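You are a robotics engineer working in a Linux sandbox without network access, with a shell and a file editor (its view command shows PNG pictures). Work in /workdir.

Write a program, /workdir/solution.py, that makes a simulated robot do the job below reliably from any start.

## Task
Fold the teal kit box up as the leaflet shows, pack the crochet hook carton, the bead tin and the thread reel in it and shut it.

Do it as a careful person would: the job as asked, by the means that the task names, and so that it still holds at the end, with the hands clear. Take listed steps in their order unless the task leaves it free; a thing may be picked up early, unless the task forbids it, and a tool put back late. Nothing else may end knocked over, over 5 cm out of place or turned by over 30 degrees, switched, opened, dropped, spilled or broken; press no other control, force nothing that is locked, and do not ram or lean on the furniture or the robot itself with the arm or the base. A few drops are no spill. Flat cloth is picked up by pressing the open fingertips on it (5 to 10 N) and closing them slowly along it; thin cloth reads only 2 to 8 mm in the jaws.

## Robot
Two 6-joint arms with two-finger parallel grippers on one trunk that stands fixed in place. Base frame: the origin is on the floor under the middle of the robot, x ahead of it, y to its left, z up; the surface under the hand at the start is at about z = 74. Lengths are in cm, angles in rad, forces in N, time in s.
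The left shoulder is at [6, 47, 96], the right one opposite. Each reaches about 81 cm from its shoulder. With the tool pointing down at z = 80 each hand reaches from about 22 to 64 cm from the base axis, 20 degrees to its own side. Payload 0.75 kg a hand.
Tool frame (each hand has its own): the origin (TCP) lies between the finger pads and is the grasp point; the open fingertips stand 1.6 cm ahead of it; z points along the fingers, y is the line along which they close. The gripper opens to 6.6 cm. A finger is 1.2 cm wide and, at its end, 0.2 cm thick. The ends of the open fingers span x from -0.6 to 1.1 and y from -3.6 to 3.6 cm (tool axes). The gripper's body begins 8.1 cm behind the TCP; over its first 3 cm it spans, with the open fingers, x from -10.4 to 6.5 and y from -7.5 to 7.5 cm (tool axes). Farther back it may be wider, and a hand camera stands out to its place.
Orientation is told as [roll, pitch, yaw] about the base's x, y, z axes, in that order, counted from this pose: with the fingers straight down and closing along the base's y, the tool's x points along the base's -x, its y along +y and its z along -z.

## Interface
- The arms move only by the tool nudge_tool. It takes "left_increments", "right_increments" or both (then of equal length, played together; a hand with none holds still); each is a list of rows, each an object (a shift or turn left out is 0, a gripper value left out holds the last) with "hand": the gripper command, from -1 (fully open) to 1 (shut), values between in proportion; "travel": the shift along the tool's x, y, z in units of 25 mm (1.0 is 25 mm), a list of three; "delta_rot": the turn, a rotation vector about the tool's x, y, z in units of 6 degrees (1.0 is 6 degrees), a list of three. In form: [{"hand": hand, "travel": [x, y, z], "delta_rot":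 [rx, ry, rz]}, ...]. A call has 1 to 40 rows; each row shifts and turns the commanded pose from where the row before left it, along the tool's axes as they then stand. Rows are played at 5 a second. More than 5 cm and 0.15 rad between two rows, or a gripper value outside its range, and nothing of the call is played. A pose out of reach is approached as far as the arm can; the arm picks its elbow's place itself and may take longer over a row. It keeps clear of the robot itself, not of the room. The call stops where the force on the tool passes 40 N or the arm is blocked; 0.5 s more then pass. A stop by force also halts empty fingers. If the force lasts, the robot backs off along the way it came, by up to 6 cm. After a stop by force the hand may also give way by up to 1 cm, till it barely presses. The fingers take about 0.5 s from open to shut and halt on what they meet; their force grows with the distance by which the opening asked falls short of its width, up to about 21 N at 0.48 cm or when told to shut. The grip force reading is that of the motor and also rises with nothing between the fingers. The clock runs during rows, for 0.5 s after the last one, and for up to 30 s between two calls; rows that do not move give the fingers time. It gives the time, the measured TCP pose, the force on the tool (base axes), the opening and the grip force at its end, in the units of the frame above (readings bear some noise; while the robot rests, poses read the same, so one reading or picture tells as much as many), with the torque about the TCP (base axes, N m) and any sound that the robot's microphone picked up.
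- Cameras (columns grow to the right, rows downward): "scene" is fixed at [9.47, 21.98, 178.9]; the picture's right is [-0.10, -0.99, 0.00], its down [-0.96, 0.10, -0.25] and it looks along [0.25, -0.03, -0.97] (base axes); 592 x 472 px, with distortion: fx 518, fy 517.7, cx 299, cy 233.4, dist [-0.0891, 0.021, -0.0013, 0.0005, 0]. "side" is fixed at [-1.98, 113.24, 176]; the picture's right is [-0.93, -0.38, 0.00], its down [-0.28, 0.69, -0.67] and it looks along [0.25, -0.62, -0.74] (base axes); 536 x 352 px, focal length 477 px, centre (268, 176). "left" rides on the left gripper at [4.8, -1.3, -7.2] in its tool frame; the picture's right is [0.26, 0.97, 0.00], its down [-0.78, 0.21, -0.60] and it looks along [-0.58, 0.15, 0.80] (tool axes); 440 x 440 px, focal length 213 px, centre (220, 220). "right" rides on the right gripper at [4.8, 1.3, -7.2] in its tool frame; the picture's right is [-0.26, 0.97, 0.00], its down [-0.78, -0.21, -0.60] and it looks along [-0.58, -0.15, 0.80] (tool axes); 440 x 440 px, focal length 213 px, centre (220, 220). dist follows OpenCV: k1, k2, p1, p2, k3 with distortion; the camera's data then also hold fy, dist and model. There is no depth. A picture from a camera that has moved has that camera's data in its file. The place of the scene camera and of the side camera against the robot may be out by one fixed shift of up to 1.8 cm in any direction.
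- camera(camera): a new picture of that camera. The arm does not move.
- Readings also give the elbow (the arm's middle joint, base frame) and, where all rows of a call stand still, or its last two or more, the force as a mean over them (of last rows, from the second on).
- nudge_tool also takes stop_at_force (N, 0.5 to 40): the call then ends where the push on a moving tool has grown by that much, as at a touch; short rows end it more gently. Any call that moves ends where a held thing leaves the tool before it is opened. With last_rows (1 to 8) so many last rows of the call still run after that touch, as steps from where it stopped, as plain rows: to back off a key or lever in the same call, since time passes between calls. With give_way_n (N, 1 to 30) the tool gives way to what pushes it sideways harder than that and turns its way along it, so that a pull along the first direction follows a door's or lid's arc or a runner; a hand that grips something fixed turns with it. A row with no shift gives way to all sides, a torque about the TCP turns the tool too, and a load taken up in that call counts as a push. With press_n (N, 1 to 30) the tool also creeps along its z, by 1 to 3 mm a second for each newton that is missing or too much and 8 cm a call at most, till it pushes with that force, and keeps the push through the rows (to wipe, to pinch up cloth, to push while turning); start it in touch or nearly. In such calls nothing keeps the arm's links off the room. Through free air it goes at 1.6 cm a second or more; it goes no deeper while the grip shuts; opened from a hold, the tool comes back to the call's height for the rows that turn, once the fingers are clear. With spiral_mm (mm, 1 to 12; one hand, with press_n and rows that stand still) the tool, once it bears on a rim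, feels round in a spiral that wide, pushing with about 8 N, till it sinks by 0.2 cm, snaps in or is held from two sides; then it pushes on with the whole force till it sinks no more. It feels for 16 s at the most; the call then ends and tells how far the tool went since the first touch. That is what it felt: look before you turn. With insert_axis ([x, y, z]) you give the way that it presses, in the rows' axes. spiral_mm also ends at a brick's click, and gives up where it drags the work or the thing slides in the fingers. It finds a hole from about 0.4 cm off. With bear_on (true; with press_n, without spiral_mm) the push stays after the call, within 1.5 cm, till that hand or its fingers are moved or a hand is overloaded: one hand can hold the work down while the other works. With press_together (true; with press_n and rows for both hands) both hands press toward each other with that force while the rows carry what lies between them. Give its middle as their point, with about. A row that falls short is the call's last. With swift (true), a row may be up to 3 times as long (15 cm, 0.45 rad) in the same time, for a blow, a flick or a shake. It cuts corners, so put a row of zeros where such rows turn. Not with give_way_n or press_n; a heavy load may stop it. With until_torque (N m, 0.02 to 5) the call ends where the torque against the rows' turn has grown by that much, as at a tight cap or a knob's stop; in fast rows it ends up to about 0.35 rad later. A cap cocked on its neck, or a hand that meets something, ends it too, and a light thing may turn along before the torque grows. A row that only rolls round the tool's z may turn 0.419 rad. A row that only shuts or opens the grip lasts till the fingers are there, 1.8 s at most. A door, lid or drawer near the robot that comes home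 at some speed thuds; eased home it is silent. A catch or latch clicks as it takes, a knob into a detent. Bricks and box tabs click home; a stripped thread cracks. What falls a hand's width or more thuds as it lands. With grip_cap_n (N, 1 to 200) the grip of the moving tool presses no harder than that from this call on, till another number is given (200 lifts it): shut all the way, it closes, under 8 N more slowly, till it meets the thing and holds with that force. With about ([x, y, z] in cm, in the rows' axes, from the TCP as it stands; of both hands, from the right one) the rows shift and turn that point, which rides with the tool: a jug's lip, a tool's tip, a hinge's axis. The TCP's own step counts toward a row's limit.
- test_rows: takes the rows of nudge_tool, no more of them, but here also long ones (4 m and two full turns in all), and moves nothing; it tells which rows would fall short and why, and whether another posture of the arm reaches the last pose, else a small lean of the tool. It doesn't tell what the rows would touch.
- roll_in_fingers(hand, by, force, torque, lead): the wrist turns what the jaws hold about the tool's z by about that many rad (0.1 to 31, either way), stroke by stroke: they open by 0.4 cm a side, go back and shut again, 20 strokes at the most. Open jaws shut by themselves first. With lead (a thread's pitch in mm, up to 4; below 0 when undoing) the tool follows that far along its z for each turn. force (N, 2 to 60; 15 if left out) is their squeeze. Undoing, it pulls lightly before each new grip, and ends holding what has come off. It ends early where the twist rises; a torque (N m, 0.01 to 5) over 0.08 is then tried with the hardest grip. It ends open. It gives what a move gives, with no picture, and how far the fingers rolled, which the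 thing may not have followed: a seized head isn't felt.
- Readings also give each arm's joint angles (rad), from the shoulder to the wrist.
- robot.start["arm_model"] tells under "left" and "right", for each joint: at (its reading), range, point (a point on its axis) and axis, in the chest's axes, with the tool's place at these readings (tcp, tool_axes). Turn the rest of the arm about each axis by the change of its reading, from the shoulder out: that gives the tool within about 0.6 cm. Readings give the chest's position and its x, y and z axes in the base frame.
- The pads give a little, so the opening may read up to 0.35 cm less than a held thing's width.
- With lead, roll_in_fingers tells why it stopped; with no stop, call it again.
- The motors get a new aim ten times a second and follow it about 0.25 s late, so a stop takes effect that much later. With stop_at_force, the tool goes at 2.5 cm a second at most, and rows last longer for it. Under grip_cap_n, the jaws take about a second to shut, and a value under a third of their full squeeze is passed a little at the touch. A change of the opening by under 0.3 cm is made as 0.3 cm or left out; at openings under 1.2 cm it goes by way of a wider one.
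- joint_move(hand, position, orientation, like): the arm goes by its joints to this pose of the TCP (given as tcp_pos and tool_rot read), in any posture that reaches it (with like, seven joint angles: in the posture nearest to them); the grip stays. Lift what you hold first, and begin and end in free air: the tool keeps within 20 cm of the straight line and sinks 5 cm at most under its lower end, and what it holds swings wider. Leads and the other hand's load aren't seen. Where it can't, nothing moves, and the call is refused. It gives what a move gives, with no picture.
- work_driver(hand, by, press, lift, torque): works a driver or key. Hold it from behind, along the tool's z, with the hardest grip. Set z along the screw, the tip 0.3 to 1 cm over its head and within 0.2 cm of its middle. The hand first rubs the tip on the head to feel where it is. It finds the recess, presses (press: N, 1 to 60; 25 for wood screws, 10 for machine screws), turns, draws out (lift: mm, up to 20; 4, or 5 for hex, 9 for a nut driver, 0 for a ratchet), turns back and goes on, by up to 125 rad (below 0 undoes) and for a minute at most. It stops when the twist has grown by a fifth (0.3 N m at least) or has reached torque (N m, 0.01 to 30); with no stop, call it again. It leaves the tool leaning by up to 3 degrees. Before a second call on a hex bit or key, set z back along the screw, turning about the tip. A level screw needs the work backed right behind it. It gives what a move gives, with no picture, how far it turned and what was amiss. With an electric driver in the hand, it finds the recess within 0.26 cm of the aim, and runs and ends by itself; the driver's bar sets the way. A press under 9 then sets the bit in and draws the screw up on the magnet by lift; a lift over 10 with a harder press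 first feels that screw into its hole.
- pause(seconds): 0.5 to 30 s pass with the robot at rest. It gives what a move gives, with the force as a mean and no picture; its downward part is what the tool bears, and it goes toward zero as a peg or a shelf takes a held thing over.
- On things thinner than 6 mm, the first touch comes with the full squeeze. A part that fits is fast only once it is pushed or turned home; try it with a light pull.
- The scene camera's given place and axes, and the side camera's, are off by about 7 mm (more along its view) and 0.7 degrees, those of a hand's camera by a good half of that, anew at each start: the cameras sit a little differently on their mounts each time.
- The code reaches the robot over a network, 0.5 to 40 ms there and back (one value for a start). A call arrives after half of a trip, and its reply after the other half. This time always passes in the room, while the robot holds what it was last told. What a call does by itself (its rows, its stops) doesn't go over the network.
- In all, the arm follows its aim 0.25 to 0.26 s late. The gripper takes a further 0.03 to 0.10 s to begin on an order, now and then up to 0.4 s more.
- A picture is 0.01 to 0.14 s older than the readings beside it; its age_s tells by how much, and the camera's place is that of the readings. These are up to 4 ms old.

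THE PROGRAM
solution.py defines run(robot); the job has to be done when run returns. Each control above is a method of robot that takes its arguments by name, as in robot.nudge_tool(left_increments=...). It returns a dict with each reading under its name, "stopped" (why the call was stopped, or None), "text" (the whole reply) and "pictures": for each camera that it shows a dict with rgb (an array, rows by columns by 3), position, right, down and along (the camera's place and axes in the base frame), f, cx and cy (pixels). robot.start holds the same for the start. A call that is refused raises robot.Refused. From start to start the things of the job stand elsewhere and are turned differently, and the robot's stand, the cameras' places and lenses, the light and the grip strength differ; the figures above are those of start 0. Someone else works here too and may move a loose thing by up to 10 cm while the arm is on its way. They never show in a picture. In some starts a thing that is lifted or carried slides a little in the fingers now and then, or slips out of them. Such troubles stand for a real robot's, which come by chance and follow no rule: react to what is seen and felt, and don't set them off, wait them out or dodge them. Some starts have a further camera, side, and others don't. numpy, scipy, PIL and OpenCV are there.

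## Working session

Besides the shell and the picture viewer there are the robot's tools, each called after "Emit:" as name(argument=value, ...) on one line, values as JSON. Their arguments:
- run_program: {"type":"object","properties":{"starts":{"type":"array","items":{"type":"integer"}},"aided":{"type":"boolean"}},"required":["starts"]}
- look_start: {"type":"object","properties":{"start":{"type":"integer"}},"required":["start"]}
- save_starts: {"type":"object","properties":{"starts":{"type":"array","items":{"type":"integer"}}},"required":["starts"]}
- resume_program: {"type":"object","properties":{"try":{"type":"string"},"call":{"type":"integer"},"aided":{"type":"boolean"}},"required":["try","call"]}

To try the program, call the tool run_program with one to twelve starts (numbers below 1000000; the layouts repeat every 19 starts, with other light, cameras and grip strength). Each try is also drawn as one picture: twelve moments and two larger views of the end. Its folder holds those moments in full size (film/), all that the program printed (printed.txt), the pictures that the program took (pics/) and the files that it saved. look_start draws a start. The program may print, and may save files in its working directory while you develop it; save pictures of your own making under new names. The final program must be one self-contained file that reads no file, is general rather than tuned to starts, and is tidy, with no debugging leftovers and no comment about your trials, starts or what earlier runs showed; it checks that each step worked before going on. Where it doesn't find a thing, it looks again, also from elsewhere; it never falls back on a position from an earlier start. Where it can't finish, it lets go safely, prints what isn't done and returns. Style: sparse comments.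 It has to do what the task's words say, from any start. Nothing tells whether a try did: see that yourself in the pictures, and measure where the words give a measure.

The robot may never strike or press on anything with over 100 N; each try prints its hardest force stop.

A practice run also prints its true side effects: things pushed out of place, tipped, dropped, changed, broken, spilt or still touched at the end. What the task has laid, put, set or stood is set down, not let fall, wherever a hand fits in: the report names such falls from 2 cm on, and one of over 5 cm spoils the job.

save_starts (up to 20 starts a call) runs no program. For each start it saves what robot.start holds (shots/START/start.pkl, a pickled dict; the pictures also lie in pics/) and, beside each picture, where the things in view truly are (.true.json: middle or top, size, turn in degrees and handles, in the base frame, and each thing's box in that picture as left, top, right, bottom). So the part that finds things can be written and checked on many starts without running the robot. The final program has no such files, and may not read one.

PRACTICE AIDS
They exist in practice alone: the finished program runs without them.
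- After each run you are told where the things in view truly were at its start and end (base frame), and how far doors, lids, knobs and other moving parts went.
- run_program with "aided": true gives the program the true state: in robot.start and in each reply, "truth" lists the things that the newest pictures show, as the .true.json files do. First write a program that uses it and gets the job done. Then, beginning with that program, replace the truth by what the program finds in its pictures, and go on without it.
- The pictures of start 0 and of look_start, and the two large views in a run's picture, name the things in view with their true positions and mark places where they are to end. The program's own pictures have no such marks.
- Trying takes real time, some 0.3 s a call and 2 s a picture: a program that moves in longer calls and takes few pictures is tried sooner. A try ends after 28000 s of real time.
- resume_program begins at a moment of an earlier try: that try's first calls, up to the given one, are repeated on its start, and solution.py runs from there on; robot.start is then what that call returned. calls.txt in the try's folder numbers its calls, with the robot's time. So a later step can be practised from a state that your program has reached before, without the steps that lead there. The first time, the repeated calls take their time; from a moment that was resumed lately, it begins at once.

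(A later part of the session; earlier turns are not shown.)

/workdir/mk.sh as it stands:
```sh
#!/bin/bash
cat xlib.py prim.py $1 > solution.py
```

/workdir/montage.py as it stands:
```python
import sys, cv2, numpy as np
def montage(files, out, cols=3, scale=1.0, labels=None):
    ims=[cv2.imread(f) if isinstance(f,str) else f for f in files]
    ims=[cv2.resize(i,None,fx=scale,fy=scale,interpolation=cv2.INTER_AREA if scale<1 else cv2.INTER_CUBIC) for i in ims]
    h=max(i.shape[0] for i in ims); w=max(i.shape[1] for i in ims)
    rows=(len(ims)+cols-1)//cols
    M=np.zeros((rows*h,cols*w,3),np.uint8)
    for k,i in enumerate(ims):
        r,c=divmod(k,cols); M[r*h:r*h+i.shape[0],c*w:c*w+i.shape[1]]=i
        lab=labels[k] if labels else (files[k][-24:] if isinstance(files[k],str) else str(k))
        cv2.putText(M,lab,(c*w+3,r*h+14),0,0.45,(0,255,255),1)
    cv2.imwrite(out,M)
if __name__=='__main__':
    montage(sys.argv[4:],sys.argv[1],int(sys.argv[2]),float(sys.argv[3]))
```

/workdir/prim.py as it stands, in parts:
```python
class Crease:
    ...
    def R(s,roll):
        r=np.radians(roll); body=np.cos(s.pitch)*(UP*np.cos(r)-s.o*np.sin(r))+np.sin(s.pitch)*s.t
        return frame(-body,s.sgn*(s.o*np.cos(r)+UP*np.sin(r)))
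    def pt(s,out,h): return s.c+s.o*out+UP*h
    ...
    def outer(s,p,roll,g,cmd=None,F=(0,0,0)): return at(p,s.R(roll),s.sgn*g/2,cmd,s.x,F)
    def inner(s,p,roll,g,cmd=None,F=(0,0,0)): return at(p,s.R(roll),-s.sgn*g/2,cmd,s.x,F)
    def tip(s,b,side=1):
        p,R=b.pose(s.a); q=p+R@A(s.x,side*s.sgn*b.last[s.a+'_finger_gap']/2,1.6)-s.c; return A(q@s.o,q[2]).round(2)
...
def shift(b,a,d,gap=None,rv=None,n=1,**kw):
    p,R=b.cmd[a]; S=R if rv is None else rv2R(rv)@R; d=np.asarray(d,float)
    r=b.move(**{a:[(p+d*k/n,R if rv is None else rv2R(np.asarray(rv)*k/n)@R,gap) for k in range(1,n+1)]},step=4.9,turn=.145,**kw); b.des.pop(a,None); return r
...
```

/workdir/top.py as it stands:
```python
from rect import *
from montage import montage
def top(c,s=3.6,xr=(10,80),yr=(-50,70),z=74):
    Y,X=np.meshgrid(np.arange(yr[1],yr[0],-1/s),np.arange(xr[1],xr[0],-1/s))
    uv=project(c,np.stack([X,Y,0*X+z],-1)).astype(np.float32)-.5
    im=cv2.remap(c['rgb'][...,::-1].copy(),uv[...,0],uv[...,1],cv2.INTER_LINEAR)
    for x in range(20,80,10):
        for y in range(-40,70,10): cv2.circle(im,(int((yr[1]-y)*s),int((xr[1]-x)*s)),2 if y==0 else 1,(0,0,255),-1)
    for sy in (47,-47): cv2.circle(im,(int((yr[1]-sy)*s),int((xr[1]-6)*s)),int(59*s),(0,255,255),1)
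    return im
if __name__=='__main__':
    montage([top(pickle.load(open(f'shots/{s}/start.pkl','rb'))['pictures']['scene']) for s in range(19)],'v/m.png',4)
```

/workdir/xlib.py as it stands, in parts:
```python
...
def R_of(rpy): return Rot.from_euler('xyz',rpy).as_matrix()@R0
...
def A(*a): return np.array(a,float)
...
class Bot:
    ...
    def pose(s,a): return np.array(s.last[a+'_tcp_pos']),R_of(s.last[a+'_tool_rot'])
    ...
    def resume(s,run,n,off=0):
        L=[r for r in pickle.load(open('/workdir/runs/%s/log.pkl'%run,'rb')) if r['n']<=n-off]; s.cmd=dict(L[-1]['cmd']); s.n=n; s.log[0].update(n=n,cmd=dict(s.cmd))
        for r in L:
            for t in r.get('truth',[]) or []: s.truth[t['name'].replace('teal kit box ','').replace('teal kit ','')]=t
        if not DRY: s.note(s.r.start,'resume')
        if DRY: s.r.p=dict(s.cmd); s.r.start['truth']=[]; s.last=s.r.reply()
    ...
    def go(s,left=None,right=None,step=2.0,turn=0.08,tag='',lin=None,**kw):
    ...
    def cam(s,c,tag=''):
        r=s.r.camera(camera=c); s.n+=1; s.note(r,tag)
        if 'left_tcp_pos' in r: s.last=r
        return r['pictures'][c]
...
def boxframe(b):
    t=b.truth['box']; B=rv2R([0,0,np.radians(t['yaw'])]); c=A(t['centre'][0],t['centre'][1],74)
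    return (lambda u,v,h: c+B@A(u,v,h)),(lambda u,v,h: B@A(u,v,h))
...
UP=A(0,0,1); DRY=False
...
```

Emit:
resume_program(try="025_start5", call=8, aided=true)

```text
start 5: the program ran to its end; ended at 157 s after 79 calls; force stops 0; side effects: kit box is still touched; picture: runs/027_start5/film.png
truly, at the start (base frame, cm): teal kit box middle [46.8, 6.6, 74.1], turned -1.0 degrees; crochet hook carton middle [41.3, -33.9, 74.8], turned -35.0 degrees; teal kit box inside top [46.8, 6.7, 74.2], turned -1.0 degrees; bead tin middle [33.6, -22.1, 74.9], turned -60.0 degrees; thread reel middle [55.9, -17.4, 74.9], turned -78.0 degrees; teal kit box left side middle [35.5, 6.8, 74.1], turned to -0.0 degrees (shut 90.0, open 0.0); teal kit box left front ear middle [35.3, -4.3, 74.1], turned to -0.0 degrees (shut 90.0, open 0.0); teal kit box left back ear middle [35.7, 17.9, 74.1], turned to 0.0 degrees (shut 90.0, open 0.0); teal kit box front wall middle [46.6, -4.6, 74.1], turned to -0.0 degrees (shut 90.0, open 0.0); teal kit box inner wall middle [46.4, -10.4, 74.1], turned to -0.0 degrees (shut 90.0, open 0.0); teal kit box wall top middle [46.5, -7.5, 74.1], turned to -0.0 degrees (shut 90.0, open 0.0); teal kit box back wall middle [47.0, 17.8, 74.1], turned to -0.0 degrees (shut 90.0, open 0.0); teal kit box left lid wing middle [36.8, 29.1, 74.1], turned to 0.0 degrees (shut 90.0, open 0.0); teal kit box right side middle [58.1, 6.4, 74.1], turned to -0.0 degrees (shut 90.0, open 0.0); teal kit box lid middle [47.2, 28.6, 74.1], turned to 0.0 degrees (shut 90.0, open 0.0); teal kit box right front ear middle [57.8, -4.8, 74.1], turned to -0.0 degrees (shut 90.0, open 0.0)
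truly, at the end (base frame, cm): teal kit box middle [41.5, 7.2, 74.1], turned -4.0 degrees; crochet hook carton middle [41.3, -33.9, 74.8], turned -35.0 degrees; teal kit box inside top [41.5, 7.3, 74.2], turned -4.0 degrees; bead tin middle [33.6, -22.1, 74.9], turned -60.0 degrees; thread reel middle [55.9, -17.4, 74.9], turned -78.0 degrees; teal kit box right side middle [52.7, 6.3, 74.1], turned to 0.2 degrees (shut 90.0, open 0.0); teal kit box left side middle [30.2, 8.1, 74.1], turned to 0.0 degrees (shut 90.0, open 0.0); teal kit box right front ear middle [51.8, -4.8, 74.1], turned to 0.1 degrees (shut 90.0, open 0.0); teal kit box front wall middle [40.6, -3.9, 74.1], turned to 0.0 degrees (shut 90.0, open 0.0); teal kit box wall top middle [40.4, -6.9, 74.1], turned to -0.0 degrees (shut 90.0, open 0.0); teal kit box left front ear middle [29.4, -3.0, 74.1], turned to 0.0 degrees (shut 90.0, open 0.0); teal kit box left back ear middle [31.1, 19.2, 74.1], turned to 0.2 degrees (shut 90.0, open 0.0); teal kit box inner wall middle [40.1, -9.7, 74.1], turned to -0.0 degrees (shut 90.0, open 0.0); teal kit box right back ear middle [53.6, 17.4, 74.1], turned to 0.2 degrees (shut 90.0, open 0.0); teal kit box back wall middle [42.3, 18.3, 74.1], turned to 0.1 degrees (shut 90.0, open 0.0); teal kit box left lid wing middle [32.9, 30.3, 74.1], turned to 0.0 degrees (shut 90.0, open 0.0)
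truly, parts that move: teal kit box left side turns from 90 (shut) to 0 (open) degrees: -0 at the start, -0 to 8.5 on the way, 0 at the end; teal kit box left front ear turns from 90 (shut) to 0 (open) degrees: -0 at the start, -0 to -0 on the way, 0 at the end; teal kit box left back ear turns from 90 (shut) to 0 (open) degrees: 0 at the start, 0 to 0.2 on the way, 0.2 at the end; teal kit box front wall turns from 90 (shut) to 0 (open) degrees: -0 at the start, -0 to -0 on the way, 0 at the end; teal kit box inner wall turns from 90 (shut) to 0 (open) degrees: -0 at the start, -0 to -0 on the way, -0 at the end; teal kit box wall top turns from 90 (shut) to 0 (open) degrees: -0 at the start, -0 to -0 on the way, -0 at the end; teal kit box back wall turns from 90 (shut) to 0 (open) degrees: -0 at the start, -0 to 0.1 on the way, 0.1 at the end; teal kit box left lid wing turns from 90 (shut) to 0 (open) degrees: 0 at the start, 0 to 0.1 on the way, 0 at the end
20 {} down [ 6.11 -0.06] [ 5.56 -0.09] g4.48 f1.5 up [5.22 1.01] g3.26 f0.1 a 0.1 0.1
20 {'cap': 3} down [ 6.3  -0.07] [ 5.24 -0.11] g3.59 f2.5 up [4.65 0.96] g2.26 f0.0 a 0.0 0.0
20 {'cap': 4} down [ 6.17 -0.05] [ 5.24 -0.12] g2.96 f3.2 up [3.97 1.1 ] g0.00 f25.0 a 0.2 0.2
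20 {'roll': -12} down [ 6.11 -0.2 ] [3.24 0.33] g0.00 f0.1 up [3.28 1.25] g0.00 f0.1 a 0.2 0.2
20 {'push': 0.5} down [ 6.04 -0.04] [ 5.17 -0.12] g3.51 f2.2 up [3.59 1.26] g1.55 f0.1 a 1.0 1.0
20 {'roll': -3} down [ 6.03 -0.02] [ 5.95 -0.03] g5.77 f3.0 up [5.19 1.12] g4.40 f0.0 a 1.0 1.0
0 {} down [ 6.16 -0.  ] [ 6.06 -0.02] g5.29 f1.9 up [5.46 0.95] g4.03 f0.1 a 1.0 1.0
0 {'cap': 3} down [ 6.09 -0.03] [ 5.9  -0.02] g5.29 f2.8 up [5.12 1.05] g3.92 f0.0 a 0.9 0.9
0 {'cap': 4} down [ 5.98 -0.01] [ 5.02 -0.05] g3.03 f2.4 up [4.99 0.68] g1.89 f2.6 a 8.5 -0.0
0 {'roll': -12} down [ 6.24 -0.03] [3.3  0.42] g0.00 f5.7 up [3.2  1.47] g0.00 f5.7 a 0.0 0.0
0 {'push': 0.5} down [6.16 0.  ] [ 6.07 -0.01] g5.77 f1.5 up [4.79 1.19] g4.40 f0.1 a 0.0 0.0
0 {'roll': -3} down [ 6.06 -0.02] [ 5.9  -0.01] g5.37 f1.8 up [5.2  1.11] g4.03 f0.0 a 0.0 0.0
10 {'top': 40, 'cap': 3} down [ 6.13 -0.09] [ 6.  -0.1] g5.44 f1.7 up [4.05 3.58] g4.07 f0.0 a 0.0 0.0
```

```bash
cd /workdir
python3 top.py; python3 -c "
import cv2; i=cv2.imread('/workdir/v/m.png'); print(i.shape)"
```

```text
(1260, 1728, 3)
```

View /workdir/v/m.png

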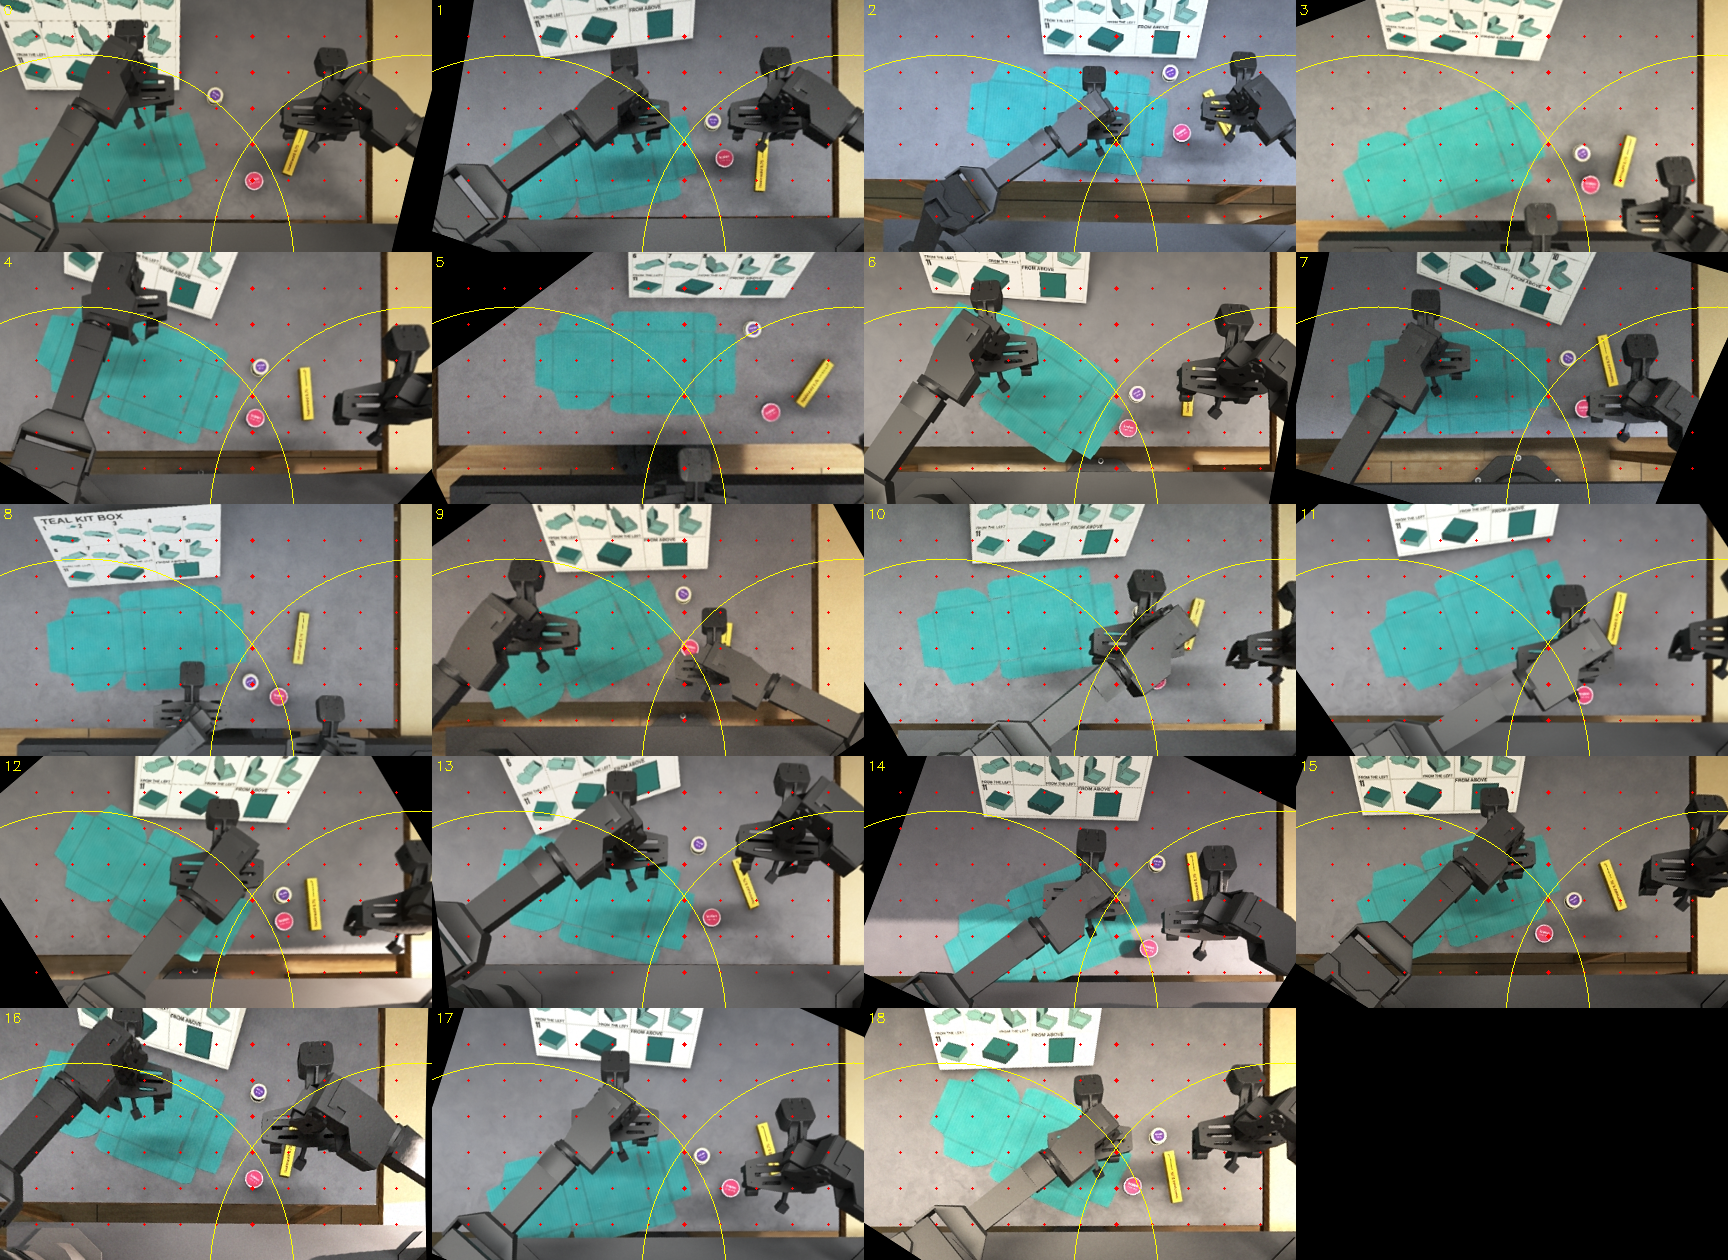

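```bash
cd /workdir; python3 - <<'E'
from xlib import *
for run,rng in (('026_start5',range(10,36)),):
  for r in pickle.load(open('runs/%s/log.pkl'%run,'rb')):
    if r['n'] in rng and 'left_tcp_pos' in r:
        p=np.array(r['left_tcp_pos']);R=R_of(r['left_tool_rot']); g=r['left_finger_gap']; T={t['name']:t for t in r['truth']}
        tips=[p+R@A(.8,s*g/2,1.6) for s in (1,-1)]; t=min(tips,key=lambda q:q[0])
        print(r['n'],r['time_s'],t.round(2),g,T['teal kit box left side']['now'],r['left_contact_force'],np.array(r['left_joint angles']).round(3))
E
```

```text
10 21.3 [26.96  8.73 74.52] 5.99 0.1 [-1.4, 0.0, 4.6] [ 0.958  0.529  0.     1.948  0.415  0.36  -1.07 ]
11 22.4 [26.93  8.78 73.92] 5.99 0.1 [-1.3, 1.1, 6.2] [ 0.956  0.545  0.     1.948  0.433  0.347 -1.089]
12 28.0 [27.87  8.56 73.88] 3.55 -0.0 [-3.8, 1.1, 8.4] [ 0.962  0.55   0.     1.948  0.452  0.347 -1.103]
13 28.7 [27.87  8.56 73.88] 3.55 -0.0 [-3.6, 0.8, 8.3] [ 0.962  0.55   0.     1.948  0.452  0.347 -1.103]
14 29.4 [27.86  8.57 73.88] 3.55 -0.0 [-3.0, -2.2, 1.3] [ 0.962  0.55   0.     1.948  0.449  0.347 -1.094]
15 30.6 [27.9   8.69 73.87] 3.26 -0.0 [-2.4, -3.3, -1.1] [ 0.965  0.548  0.     1.948  0.422  0.354 -1.063]
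16 31.9 [27.9   8.88 73.88] 2.63 0.0 [-1.4, -7.1, -5.4] [ 0.965  0.548  0.     1.948  0.417  0.37  -1.066]
17 32.6 [27.87  9.04 73.88] 2.63 0.2 [1.8, -8.6, -9.3] [ 0.963  0.546  0.     1.948  0.414  0.377 -1.065]
18 33.3 [27.91  9.07 74.21] 2.63 3.7 [2.2, -9.7, -9.8] [ 0.962  0.538  0.     1.948  0.403  0.387 -1.054]
19 34.9 [29.5   9.25 74.88] 0.37 0.8 [4.1, -6.2, -6.8] [ 0.953  0.52   0.     1.951  0.377  0.394 -1.03 ]
20 35.6 [29.79  9.19 75.31] 0.0 0.8 [5.0, -5.2, -9.9] [ 0.953  0.511  0.     1.951  0.365  0.398 -1.016]
21 37.6 [26.56  9.46 75.02] 6.59 0.8 [-1.9, 2.6, 0.0] [ 0.953  0.51   0.     1.95   0.356  0.4   -1.012]
22 38.3 [26.32  9.53 76.93] 6.59 0.8 [-1.2, 1.0, -7.1] [ 0.953  0.464  0.     1.946  0.328  0.459 -0.976]
23 39.9 [27.    8.35 74.69] 5.99 0.8 [1.4, -0.4, 4.5] [ 0.965  0.529  0.     1.937  0.393  0.36  -1.042]
24 41.0 [26.97  8.37 73.94] 5.99 0.8 [0.0, 3.3, 12.4] [ 0.965  0.55   0.     1.937  0.419  0.342 -1.075]
25 46.5 [27.79  8.16 73.86] 3.48 0.7 [-3.1, 2.9, 12.2] [ 0.97   0.553  0.     1.943  0.45   0.337 -1.096]
26 47.2 [27.79  8.16 73.86] 3.48 0.7 [-3.3, 3.1, 12.2] [ 0.97   0.553  0.     1.943  0.45   0.337 -1.096]
27 47.9 [27.78  8.16 73.86] 3.48 0.7 [-2.1, 0.2, 5.1] [ 0.97   0.553  0.     1.943  0.445  0.337 -1.084]
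28 49.3 [27.82  8.25 73.87] 2.81 0.7 [-2.6, -2.5, -2.0] [ 0.977  0.552  0.     1.941  0.419  0.351 -1.065]
29 50.5 [27.79  8.31 73.85] 2.44 0.6 [-2.7, -4.2, -4.4] [ 0.977  0.552  0.     1.941  0.419  0.36  -1.058]
30 51.2 [27.78  8.47 73.86] 2.44 0.5 [-1.2, -6.8, -7.1] [ 0.976  0.552  0.     1.941  0.41   0.367 -1.049]
31 52.5 [27.85  8.6  74.06] 2.07 2.6 [0.3, -6.5, -8.9] [ 0.977  0.545  0.     1.943  0.386  0.377 -1.028]
32 54.0 [29.45  8.77 74.63] 0.0 1.1 [4.0, -4.9, -7.2] [ 0.965  0.532  0.     1.943  0.379  0.386 -1.028]
33 54.8 [29.58  8.71 75.01] 0.0 1.1 [4.5, -5.5, -7.8] [ 0.965  0.524  0.     1.943  0.368  0.386 -1.014]
34 56.7 [26.33  9.02 74.75] 6.59 1.1 [1.6, -1.9, 0.4] [ 0.965  0.522  0.     1.943  0.358  0.389 -1.007]
35 57.4 [26.12  9.04 76.73] 6.59 1.1 [2.3, -4.7, -8.0] [ 0.965  0.471  0.     1.943  0.332  0.443 -0.976]
```

```bash
cd /workdir; cat > e14.py <<'E'
def job(b):
    b.resume('025_start5',8,5)
    b.cam('left'); a='left'; G=lambda:b.last['left_finger_gap']
    def y():
        p,R=b.pose(a); return (p+R@A(K.x,K.sgn*G()/2,1.6)-K.c)@K.t
    def st(): return '[%.2f %.2f %.2f f%.1f a%.1f]'%(*K.tip(b),y(),b.last['left_gripper_force'],b.truth['left side']['now'])
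    for push,dip,roll in ((0,0,-4),(1,0,-4),(2,0,-4),(1,2,-4),(1,0,-2.5),(2,2,-2.5)):
        P,D=boxframe(b); K=Crease('left',P(-8.6,-1,0),D(-1,0,0),5.4,0); p=K.pt(5.8,0); g=6.6
        b.go(left=[K.outer(p+3*UP,roll,g,g),K.outer(p+.5*UP,roll,g)],grip_cap_n=200,step=1)
        shift(b,a,-UP*(K.tip(b)[1]+.2),n=3); s=st()
        shift(b,a,-UP*.1,4.0); s+=st()
        if push: shift(b,a,-K.o*push,n=3); s+=st()
        if dip: shift(b,a,-UP*dip,n=3); s+=st(); shift(b,a,UP*dip,n=3)
        print(push,dip,roll,s); s=''; z0=K.tip(b)[1]
        for k in range(25):
            up=K.tip(b)[1]>z0+.04
            shift(b,a,UP*(.15 if up else .3))
            if K.tip(b)[1]>z0+.04: s+=st()
            if K.tip(b)[1]>1.05 or K.tip(b)[0]<4.7: break
        print('    ',s)
        shift(b,a,K.o*push,6.6); shift(b,a,2*UP)
E
./mk.sh e14.py; python3 dry.py 5 | tail -1
```

```text
time 42.50000000000002 calls 46
```

Emit:
resume_program(try="025_start5", call=8, aided=true)

```text
start 5: the program ran to its end; ended at 96 s after 88 calls; force stops 2, the hardest at 42 N; side effects: kit box is still touched; picture: runs/028_start5/film.png
truly, at the start (base frame, cm): teal kit box middle [46.8, 6.6, 74.1], turned -1.0 degrees; crochet hook carton middle [41.3, -33.9, 74.8], turned -35.0 degrees; teal kit box inside top [46.8, 6.7, 74.2], turned -1.0 degrees; bead tin middle [33.6, -22.1, 74.9], turned -60.0 degrees; thread reel middle [55.9, -17.4, 74.9], turned -78.0 degrees; teal kit box left side middle [35.5, 6.8, 74.1], turned to -0.0 degrees (shut 90.0, open 0.0); teal kit box left front ear middle [35.3, -4.3, 74.1], turned to -0.0 degrees (shut 90.0, open 0.0); teal kit box left back ear middle [35.7, 17.9, 74.1], turned to 0.0 degrees (shut 90.0, open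 0.0); teal kit box front wall middle [46.6, -4.6, 74.1], turned to -0.0 degrees (shut 90.0, open 0.0); teal kit box inner wall middle [46.4, -10.4, 74.1], turned to -0.0 degrees (shut 90.0, open 0.0); teal kit box wall top middle [46.5, -7.5, 74.1], turned to -0.0 degrees (shut 90.0, open 0.0); teal kit box back wall middle [47.0, 17.8, 74.1], turned to -0.0 degrees (shut 90.0, open 0.0); teal kit box left lid wing middle [36.8, 29.1, 74.1], turned to 0.0 degrees (shut 90.0, open 0.0); teal kit box right side middle [58.1, 6.4, 74.1], turned to -0.0 degrees (shut 90.0, open 0.0); teal kit box lid middle [47.2, 28.6, 74.1], turned to 0.0 degrees (shut 90.0, open 0.0); teal kit box right front ear middle [57.8, -4.8, 74.1], turned to -0.0 degrees (shut 90.0, open 0.0)
truly, at the end (base frame, cm): teal kit box middle [45.0, 7.1, 74.1], turned -1.0 degrees; crochet hook carton middle [41.3, -33.9, 74.8], turned -35.0 degrees; teal kit box inside top [45.0, 7.3, 74.2], turned -1.0 degrees; bead tin middle [33.6, -22.1, 74.9], turned -60.0 degrees; thread reel middle [55.9, -17.4, 74.9], turned -78.0 degrees; teal kit box left side middle [33.7, 7.3, 74.1], turned to -0.0 degrees (shut 90.0, open 0.0); teal kit box front wall middle [44.8, -4.0, 74.1], turned to -0.0 degrees (shut 90.0, open 0.0); teal kit box right side middle [56.3, 6.9, 74.1], turned to 0.3 degrees (shut 90.0, open 0.0); teal kit box right front ear middle [56.1, -4.2, 74.1], turned to 0.0 degrees (shut 90.0, open 0.0); teal kit box wall top middle [44.8, -7.0, 74.1], turned to 0.0 degrees (shut 90.0, open 0.0); teal kit box left front ear middle [33.6, -3.8, 74.1], turned to 0.0 degrees (shut 90.0, open 0.0); teal kit box inner wall middle [44.7, -9.9, 74.1], turned to 0.0 degrees (shut 90.0, open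 0.0); teal kit box left back ear middle [34.0, 18.4, 74.1], turned to 0.3 degrees (shut 90.0, open 0.0); teal kit box back wall middle [45.2, 18.3, 74.1], turned to -0.0 degrees (shut 90.0, open 0.0); teal kit box right back ear middle [56.5, 18.0, 74.1], turned to 0.2 degrees (shut 90.0, open 0.0); teal kit box left lid wing middle [35.0, 29.7, 74.1], turned to 0.0 degrees (shut 90.0, open 0.0)
truly, parts that move: teal kit box left side turns from 90 (shut) to 0 (open) degrees: -0 at the start, -0.1 to 7.2 on the way, -0 at the end; teal kit box left front ear turns from 90 (shut) to 0 (open) degrees: -0 at the start, -0 to -0 on the way, 0 at the end; teal kit box left back ear turns from 90 (shut) to 0 (open) degrees: 0 at the start, 0 to 0.3 on the way, 0.3 at the end; teal kit box front wall turns from 90 (shut) to 0 (open) degrees: -0 at the start, -0 to 0.1 on the way, -0 at the end; teal kit box inner wall turns from 90 (shut) to 0 (open) degrees: -0 at the start, -0 to -0 on the way, 0 at the end; teal kit box wall top turns from 90 (shut) to 0 (open) degrees: -0 at the start, -0 to -0 on the way, 0 at the end; teal kit box back wall turns from 90 (shut) to 0 (open) degrees: -0 at the start, -0 to 0.1 on the way, -0 at the end; teal kit box left lid wing turns from 90 (shut) to 0 (open) degrees: 0 at the start, 0 to 0.1 on the way, 0 at the end
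0 0 -4 [5.97 0.00 -0.03 f0.1 a0.1][5.03 -0.04 -0.14 f2.3 a-0.0]
     [5.14 0.03 0.55 f0.1 a0.0][5.17 0.19 0.61 f0.1 a0.0][5.20 0.32 0.63 f0.2 a0.0][5.18 0.47 0.64 f0.0 a0.0][5.17 0.65 0.63 f0.0 a0.0][5.16 0.82 0.63 f0.1 a0.0][5.16 0.95 0.62 f0.1 a0.0][5.16 1.07 0.65 f0.0 a0.0]
1 0 -4 [5.84 0.01 0.11 f0.3 a0.0][4.95 -0.03 -0.05 f2.4 a-0.0][4.90 -0.06 -0.17 f5.7 a0.0]
     [4.95 0.01 0.02 f3.0 a0.6][4.94 0.09 0.13 f3.8 a1.0][4.93 0.14 0.12 f3.0 a1.7][4.91 0.17 0.24 f3.2 a1.4][4.91 0.19 0.26 f3.1 a1.4][4.91 0.22 0.37 f3.0 a1.4][4.90 0.25 0.40 f3.7 a1.4][4.10 0.27 0.83 f0.1 a0.7]
2 0 -4 [5.85 0.00 -0.07 f0.0 a0.7][5.00 -0.03 -0.17 f1.9 a0.1][4.89 -0.03 -0.41 f7.6 a0.0]
     [4.86 0.06 -0.42 f6.0 a1.2][4.86 0.10 -0.40 f6.2 a1.6][4.84 0.11 -0.39 f5.1 a1.7][4.84 0.16 -0.33 f5.0 a1.9][4.82 0.21 -0.31 f5.6 a2.5][4.82 0.24 -0.30 f5.5 a2.7][4.82 0.28 -0.28 f4.6 a3.0][4.82 0.30 -0.26 f4.0 a3.3][4.81 0.31 -0.18 f4.8 a3.5][4.79 0.33 -0.14 f4.5 a3.7][4.78 0.36 -0.07 f3.5 a3.9][4.77 0.43 -0.06 f4.5 a4.7][4.76 0.48 0.01 f4.3 a4.9][4.73 0.69 0.03 f4.5 a7.2][3.55 1.04 0.68 f0.0 a-0.0]
   >> 75 stopped in row 3 (left hand): the force on the tool passed its limit at 42 N (the readings are from after the stop); the commanded pose is now the measured one
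1 2 -4 [5.84 0.00 -0.09 f0.1 a0.0][5.03 -0.03 -0.23 f2.2 a-0.0][4.99 -0.04 -0.27 f5.7 a-0.0][4.97 -0.04 -0.35 f1.3 a0.1]
     [5.51 0.92 0.19 f0.1 a0.0][5.50 1.06 0.18 f0.0 a0.0]
1 0 -2.5 [5.64 0.01 0.18 f0.0 a0.0][4.95 -0.02 0.07 f4.2 a-0.0][3.91 -0.01 0.02 f1.7 a-0.0]
     
   >> 92 stopped in row 3 (left hand): the force on the tool passed its limit at 41 N (the readings are from after the stop) (hand on the other arm); the commanded pose is now the
2 2 -2.5 [5.68 0.00 0.20 f0.2 a-0.0][4.54 -0.03 0.12 f0.4 a-0.1][3.63 -0.03 -0.23 f3.7 a-0.0][3.41 -0.03 -0.31 f0.8 a-0.0]
     [3.63 1.00 0.02 f0.1 a-0.0]
```

```bash
cd /workdir
cat >> prim.py <<'E'
def rollof(b,K): return np.degrees(np.arcsin(K.sgn*b.pose(K.a)[1][:,1]@UP))
def pinch2(b,K,name,top=11,cap=9,F=18,clear=.4,turn=.05,fine=False):
    a=K.a; G=lambda:b.last[a+'_finger_gap']; p=K.pt(K.L+clear-6.6,.15); r=1.5; f=-F*UP
    def st(): return '[%.2f %.2f r%.1f g%.2f f%.1f a%.1f]'%(*K.tip(b),rollof(b,K),G(),b.last[a+'_gripper_force'],b.truth.get(name,{}).get('now',-9))
    b.go(**{a:[K.inner(p+3*UP,r,6.6,6.6),K.inner(p+.6*UP,r,6.6)]},grip_cap_n=200,step=1.5,turn=.14)
    p=p-K.o*(K.tip(b)[0]-K.L-clear)
    b.go(**{a:[K.inner(p,r,6.6),K.inner(p,r,6.6,F=f)]},step=.5); s=st(); last=rollof(b,K)
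    for k in range(10):
        r-=.6 if last<0 else 1.0
        b.go(**{a:[K.inner(p,r,6.6,F=f)]}); now=rollof(b,K); s+=' %.2f'%now
        if now<-.6 and last-now<.2: break
        last=now
    b.go(**{a:[K.inner(p,r,6.6,0,F=f)]},grip_cap_n=cap); s+=st(); g=G()
    for t in ([1,2,3,4,6,8,top] if fine else [top]):
        b.go(**{a:[K.inner(p,t,g,0,F=f)]},turn=turn,grip_cap_n=cap); s+=st()
    return s,lambda:b.go(**{a:[K.inner(p,top,g,6.6,F=f),K.inner(p+UP*3,top/2,6.6,6.6)]},grip_cap_n=200)
E
cat > e15.py <<'E'
def job(b):
    b.resume('021_start5',5); b.cam('left')
    for name,u,v,ou,ov,L in [('left side',-8.6,2,-1,0,5.4),('left lid wing',-8.25,23,-1,0,4.75)]:
        for kw in (dict(fine=True),dict(),dict(cap=12),dict(cap=7)):
            P,D=boxframe(b); K=Crease('left',P(u,v,0),D(ou,ov,0),L)
            s,back=pinch2(b,K,name,**kw); back(); print(name,kw,s,b.truth['box']['centre'][:2],b.truth['box']['yaw'])
E
./mk.sh e15.py; python3 dry.py 5 | tail -1
```

```text
time 124.00000000000023 calls 133
```

Emit:
resume_program(try="021_start5", call=5, aided=true)

```text
start 5: the program crashed; ended at 156 s after 105 calls; force stops 3, the hardest at 40 N; side effects: kit box left dust is still touched; picture: runs/029_start5/film.png
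truly, at the start (base frame, cm): teal kit box middle [46.8, 6.6, 74.1], turned -1.0 degrees; crochet hook carton middle [41.3, -33.9, 74.8], turned -35.0 degrees; teal kit box inside top [46.8, 6.7, 74.2], turned -1.0 degrees; bead tin middle [33.6, -22.1, 74.9], turned -60.0 degrees; thread reel middle [55.9, -17.4, 74.9], turned -78.0 degrees; teal kit box left side middle [35.5, 6.8, 74.1], turned to -0.0 degrees (shut 90.0, open 0.0); teal kit box left front ear middle [35.3, -4.3, 74.1], turned to -0.0 degrees (shut 90.0, open 0.0); teal kit box left back ear middle [35.7, 17.9, 74.1], turned to 0.0 degrees (shut 90.0, open 0.0); teal kit box front wall middle [46.6, -4.6, 74.1], turned to -0.0 degrees (shut 90.0, open 0.0); teal kit box inner wall middle [46.4, -10.4, 74.1], turned to -0.0 degrees (shut 90.0, open 0.0); teal kit box wall top middle [46.5, -7.5, 74.1], turned to -0.0 degrees (shut 90.0, open 0.0); teal kit box back wall middle [47.0, 17.8, 74.1], turned to -0.0 degrees (shut 90.0, open 0.0); teal kit box left lid wing middle [36.8, 29.1, 74.1], turned to 0.0 degrees (shut 90.0, open 0.0); teal kit box right side middle [58.1, 6.4, 74.1], turned to -0.0 degrees (shut 90.0, open 0.0); teal kit box lid middle [47.2, 28.6, 74.1], turned to 0.0 degrees (shut 90.0, open 0.0); teal kit box right front ear middle [57.8, -4.8, 74.1], turned to -0.0 degrees (shut 90.0, open 0.0)
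truly, at the end (base frame, cm): teal kit box middle [58.4, 6.1, 74.1], turned -26.0 degrees; crochet hook carton middle [41.3, -33.9, 74.8], turned -35.0 degrees; teal kit box inside top [58.4, 6.2, 74.2], turned -26.0 degrees; bead tin middle [33.6, -22.1, 74.9], turned -60.0 degrees; thread reel middle [55.9, -17.4, 74.9], turned -78.0 degrees; teal kit box left lid wing middle [58.8, 30.8, 74.1], turned to -0.0 degrees (shut 90.0, open 0.0); teal kit box left back ear middle [53.1, 21.0, 74.1], turned to 0.8 degrees (shut 90.0, open 0.0); teal kit box lid middle [67.9, 25.9, 74.1], turned to 0.0 degrees (shut 90.0, open 0.0); teal kit box lid flap middle [72.5, 35.2, 74.1], turned to 0.6 degrees (shut 90.0, open 0.0); teal kit box back wall middle [63.2, 16.2, 74.1], turned to -0.0 degrees (shut 90.0, open 0.0); teal kit box left side middle [48.2, 11.1, 74.1], turned to 0.1 degrees (shut 90.0, open 0.0); teal kit box right lid wing middle [77.5, 21.7, 74.1], turned to 0.3 degrees (shut 90.0, open 0.0); teal kit box right back ear middle [73.3, 11.2, 74.1], turned to 0.1 degrees (shut 90.0, open 0.0); teal kit box right side middle [68.5, 1.2, 74.1], turned to 0.0 degrees (shut 90.0, open 0.0); teal kit box left front ear middle [43.4, 1.0, 74.1], turned to 0.4 degrees (shut 90.0, open 0.0); teal kit box front wall middle [53.5, -3.9, 74.1], turned to -0.0 degrees (shut 90.0, open 0.0)
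truly, parts that move: teal kit box left side turns from 90 (shut) to 0 (open) degrees: -0 at the start, -0.1 to 5.3 on the way, 0.1 at the end; teal kit box left front ear turns from 90 (shut) to 0 (open) degrees: -0 at the start, -0 to 0.6 on the way, 0.4 at the end; teal kit box left back ear turns from 90 (shut) to 0 (open) degrees: 0 at the start, 0 to 1.2 on the way, 0.8 at the end; teal kit box front wall turns from 90 (shut) to 0 (open) degrees: -0 at the start, -0 to 0.1 on the way, -0 at the end; teal kit box inner wall turns from 90 (shut) to 0 (open) degrees: -0 at the start, -0 to -0 on the way, 0 at the end; teal kit box wall top turns from 90 (shut) to 0 (open) degrees: -0 at the start, -0 to -0 on the way, 0 at the end; teal kit box back wall turns from 90 (shut) to 0 (open) degrees: -0 at the start, -0.2 to 0.2 on the way, -0 at the end; teal kit box left lid wing turns from 90 (shut) to 0 (open) degrees: 0 at the start, 0 to 0.5 on the way, -0 at the end
61 0.25 r10.1 g0.00 f5.8 a-0.1] [55.7, 7.8] -3.0
left side {'cap': 7} [5.57 0.19 r1.4 g6.59 f0.1 a0.1] 1.20 0.29 -0.29 -0.92 -1.20 -1.78 -2.29 -2.98 -3.38 -4.07[4.32 -0.05 r-3.6 g1.63 f6.4 a-0.0][0.34 0.26 r10.1 g0.00 f0.0 a-0.1] [61.2, 7.4] -5.0
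   >> 75 stopped in row 3 (left hand): the force on the tool passed its limit at 40 N (the readings are from after the stop); the commanded pose is now the measured one
   >> 82 stopped in row 1 (left hand): the force on the tool passed its limit at 40 N (the readings are from after the stop); the commanded pose is now the measured one
left lid wing {'fine': True} [5.15 0.23 r1.7 g6.59 f0.1 a0.3] 1.43 0.80 -0.29 -1.20 -1.55 -2.12 -2.58 -3.44 -4.07 -4.81[5.21 -0.01 r-3.0 g4.22 f5.5 a0.3][4.96 0.03 r-2.1 g4.59 f0.1 a0.3][2.69 0.24 r3.0 g2.70 f0.1 a0.1][1.21 0.21 r2.8 g1.07 f0.8 a0.1][0.53 0.17 r3.5 g0.00 f4.9 a0.1][0.53 0.20 r5.4 g0.00 f5.1 a0.1][0.51 0.23 r7.5 g0.00 f4.8 a0.1][0.50 0.28 r10.4 g0.00 f4.9 a0.1] [59.5, 6.4] -16.0
   >> 96 stopped in row 3 (left hand): the force on the tool passed its limit at 40 N (the readings are from after the stop); the commanded pose is now the measured one
left lid wing {} [5.03 0.14 r1.2 g6.59 f0.0 a0.5] 0.97 0.40 -0.92 -1.38 -1.60 -2.81 -3.32 -3.72 -4.01 -5.10[5.25 -0.05 r-3.4 g4.14 f6.0 a0.5][4.38 0.02 r-1.7 g4.00 f0.1 a-0.0] [58.9, 6.0] -22.0
Traceback (most recent call last):
  File "solution.py", line 126, in run
    try: job(b)
         ~~~^^^
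  File "solution.py", line 197, in job
    s,back=pinch2(b,K,name,**kw); back(); print(name,kw,s,b.truth['box']['centre'][:2],b.truth['box']['yaw'])
           ~~~~~~^^^^^^^^^^^^^^^
  File "solution.py", line 190, in pinch2
    b.go(**{a:[K.inner(p,t,g,0,F=f)]},turn=turn,grip_cap_n=cap); s+=st()
    ~~~~^^^^^^^^^^^^^^^^^^^^^^^^^^^^^^^^^^^^^^^^^^^^^^^^^^^^^^^
  File "solution.py", line 104, in go
    if j is None or j[1]>1.21 or j[4]<.15 or j[4]>2.15 or abs(j[5])>3.0: raise RuntimeError('unreachable %s %s %s'%(a,q,j))
                                                                         ^^^^^^^^^^^^^^^^^^^^^^^^^^^^^^^^^^^^^^^^^^^^^^^^^^
RuntimeError: unreachable left [61.1142477  30.18131862 75.86848046] [-2.99634994e-01  1.23879669e+00  2.85784966e-01  1.20396603e-02
  1.56252113e+00 -1.48742023e+00  5.99764994e+01]
```

```bash
cd /workdir; grep "left side" runs/029_start5/printed.txt | cut -c1-600
```

```text
left side {'fine': True} [5.61 0.19 r1.4 g6.59 f0.1 a0.1] 0.92 0.00 -0.80 -0.80[5.48 -0.01 r-0.8 g4.25 f5.6 a0.0][3.86 0.17 r1.2 g4.22 f9.2 a0.0][3.74 0.22 r1.9 g4.14 f7.4 a0.5][3.69 0.34 r2.9 g4.14 f7.5 a1.4][3.63 0.41 r3.6 g4.14 f7.5 a2.1][3.58 0.58 r5.5 g4.14 f7.6 a3.8][3.49 0.74 r7.0 g4.14 f7.8 a5.3][2.05 0.65 r9.5 g2.81 f0.1 a0.0] [44.8, 7.9] -4.0
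left side {} [5.77 0.19 r1.3 g6.59 f0.1 a0.1] 1.09 0.40 -0.57 -1.09 -1.78 -1.89[4.80 -0.02 r-1.9 g2.63 f6.1 a-0.0][1.06 0.41 r9.8 g0.96 f0.0 a-0.0] [49.9, 8.2] -2.0
left side {'cap': 12} [5.81 0.18 r1.3 g6.59 f0.2 a0.1] 1.20 0.40 -0.40 -0.92 -1.20 -2.01 -2.46 -3.21 -3.38[4.52 -0.04 r-3.4 g1.63 f10.1 a-0.0][0.61 0.25 r10.1 g0.00 f5.8 a-0.1] [55.7, 7.8] -3.0
left side {'cap': 7} [5.57 0.19 r1.4 g6.59 f0.1 a0.1] 1.20 0.29 -0.29 -0.92 -1.20 -1.78 -2.29 -2.98 -3.38 -4.07[4.32 -0.05 r-3.6 g1.63 f6.4 a-0.0][0.34 0.26 r10.1 g0.00 f0.0 a-0.1] [61.2, 7.4] -5.0
```

```bash
cd /workdir; cat >> prim.py <<'E'
def pinch3(b,K,name,top=11,cap=7,F=18,clear=.5,turn=.05,above=.6,lim=.5):
    a=K.a; G=lambda:b.last[a+'_finger_gap']; p=K.pt(K.L+clear-6.6,.15); r=1.5; f=-F*UP
    def st(): return '[%.2f %.2f r%.1f g%.2f f%.1f a%.1f]'%(*K.tip(b),rollof(b,K),G(),b.last[a+'_gripper_force'],b.truth.get(name,{}).get('now',-9))
    b.go(**{a:[K.inner(p+3*UP,r,6.6,6.6),K.inner(p+.6*UP,r,6.6)]},grip_cap_n=200,step=1.5,turn=.14)
    p=p-K.o*(K.tip(b)[0]-K.L-clear)
    b.go(**{a:[K.inner(p,r,6.6),K.inner(p,r,6.6,F=f)]},step=.5); s=st()+' zin %.2f Fz %.0f'%(K.tip(b,-1)[1],b.last[a+'_contact_force'][2]); goal=-1.1+above
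    for k in range(8):
        now=rollof(b,K)
        if now<goal+.2: break
        r-=max(.3,.7*(now-goal)); b.go(**{a:[K.inner(p,r,6.6,F=f)]}); s+=' %.2f'%rollof(b,K)
    b.go(**{a:[K.inner(p,r,6.6,K.L-lim,F=f)]},grip_cap_n=cap); s+=st(); g=G()
    if b.last[a+'_gripper_force']>cap/2: b.go(**{a:[K.inner(p,top,g,K.L-lim,F=f)]},turn=turn,grip_cap_n=cap); s+=st(); r=top
    return s,lambda:b.go(**{a:[K.inner(p,r,g,6.6,F=f),K.inner(p+UP*3,r/2,6.6,6.6)]},grip_cap_n=200)
E
cat > e15.py <<'E'
def job(b):
    b.resume('021_start5',5); b.cam('left')
    for name,u,v,ou,ov,L in [('left side',-8.6,2,-1,0,5.4),('left lid wing',-8.25,23,-1,0,4.75)]:
        for kw in (dict(),dict(above=1),dict(above=.3),dict(cap=9),dict(cap=5),dict(turn=.14)):
            P,D=boxframe(b); K=Crease('left',P(u,v,0),D(ou,ov,0),L)
            s,back=pinch3(b,K,name,**kw); back(); print(name[5:],kw,s,b.truth['box']['centre'][:2],b.truth['box']['yaw'])
E
./mk.sh e15.py; python3 dry.py 5 | tail -1
```

```text
time 86.60000000000008 calls 75
```

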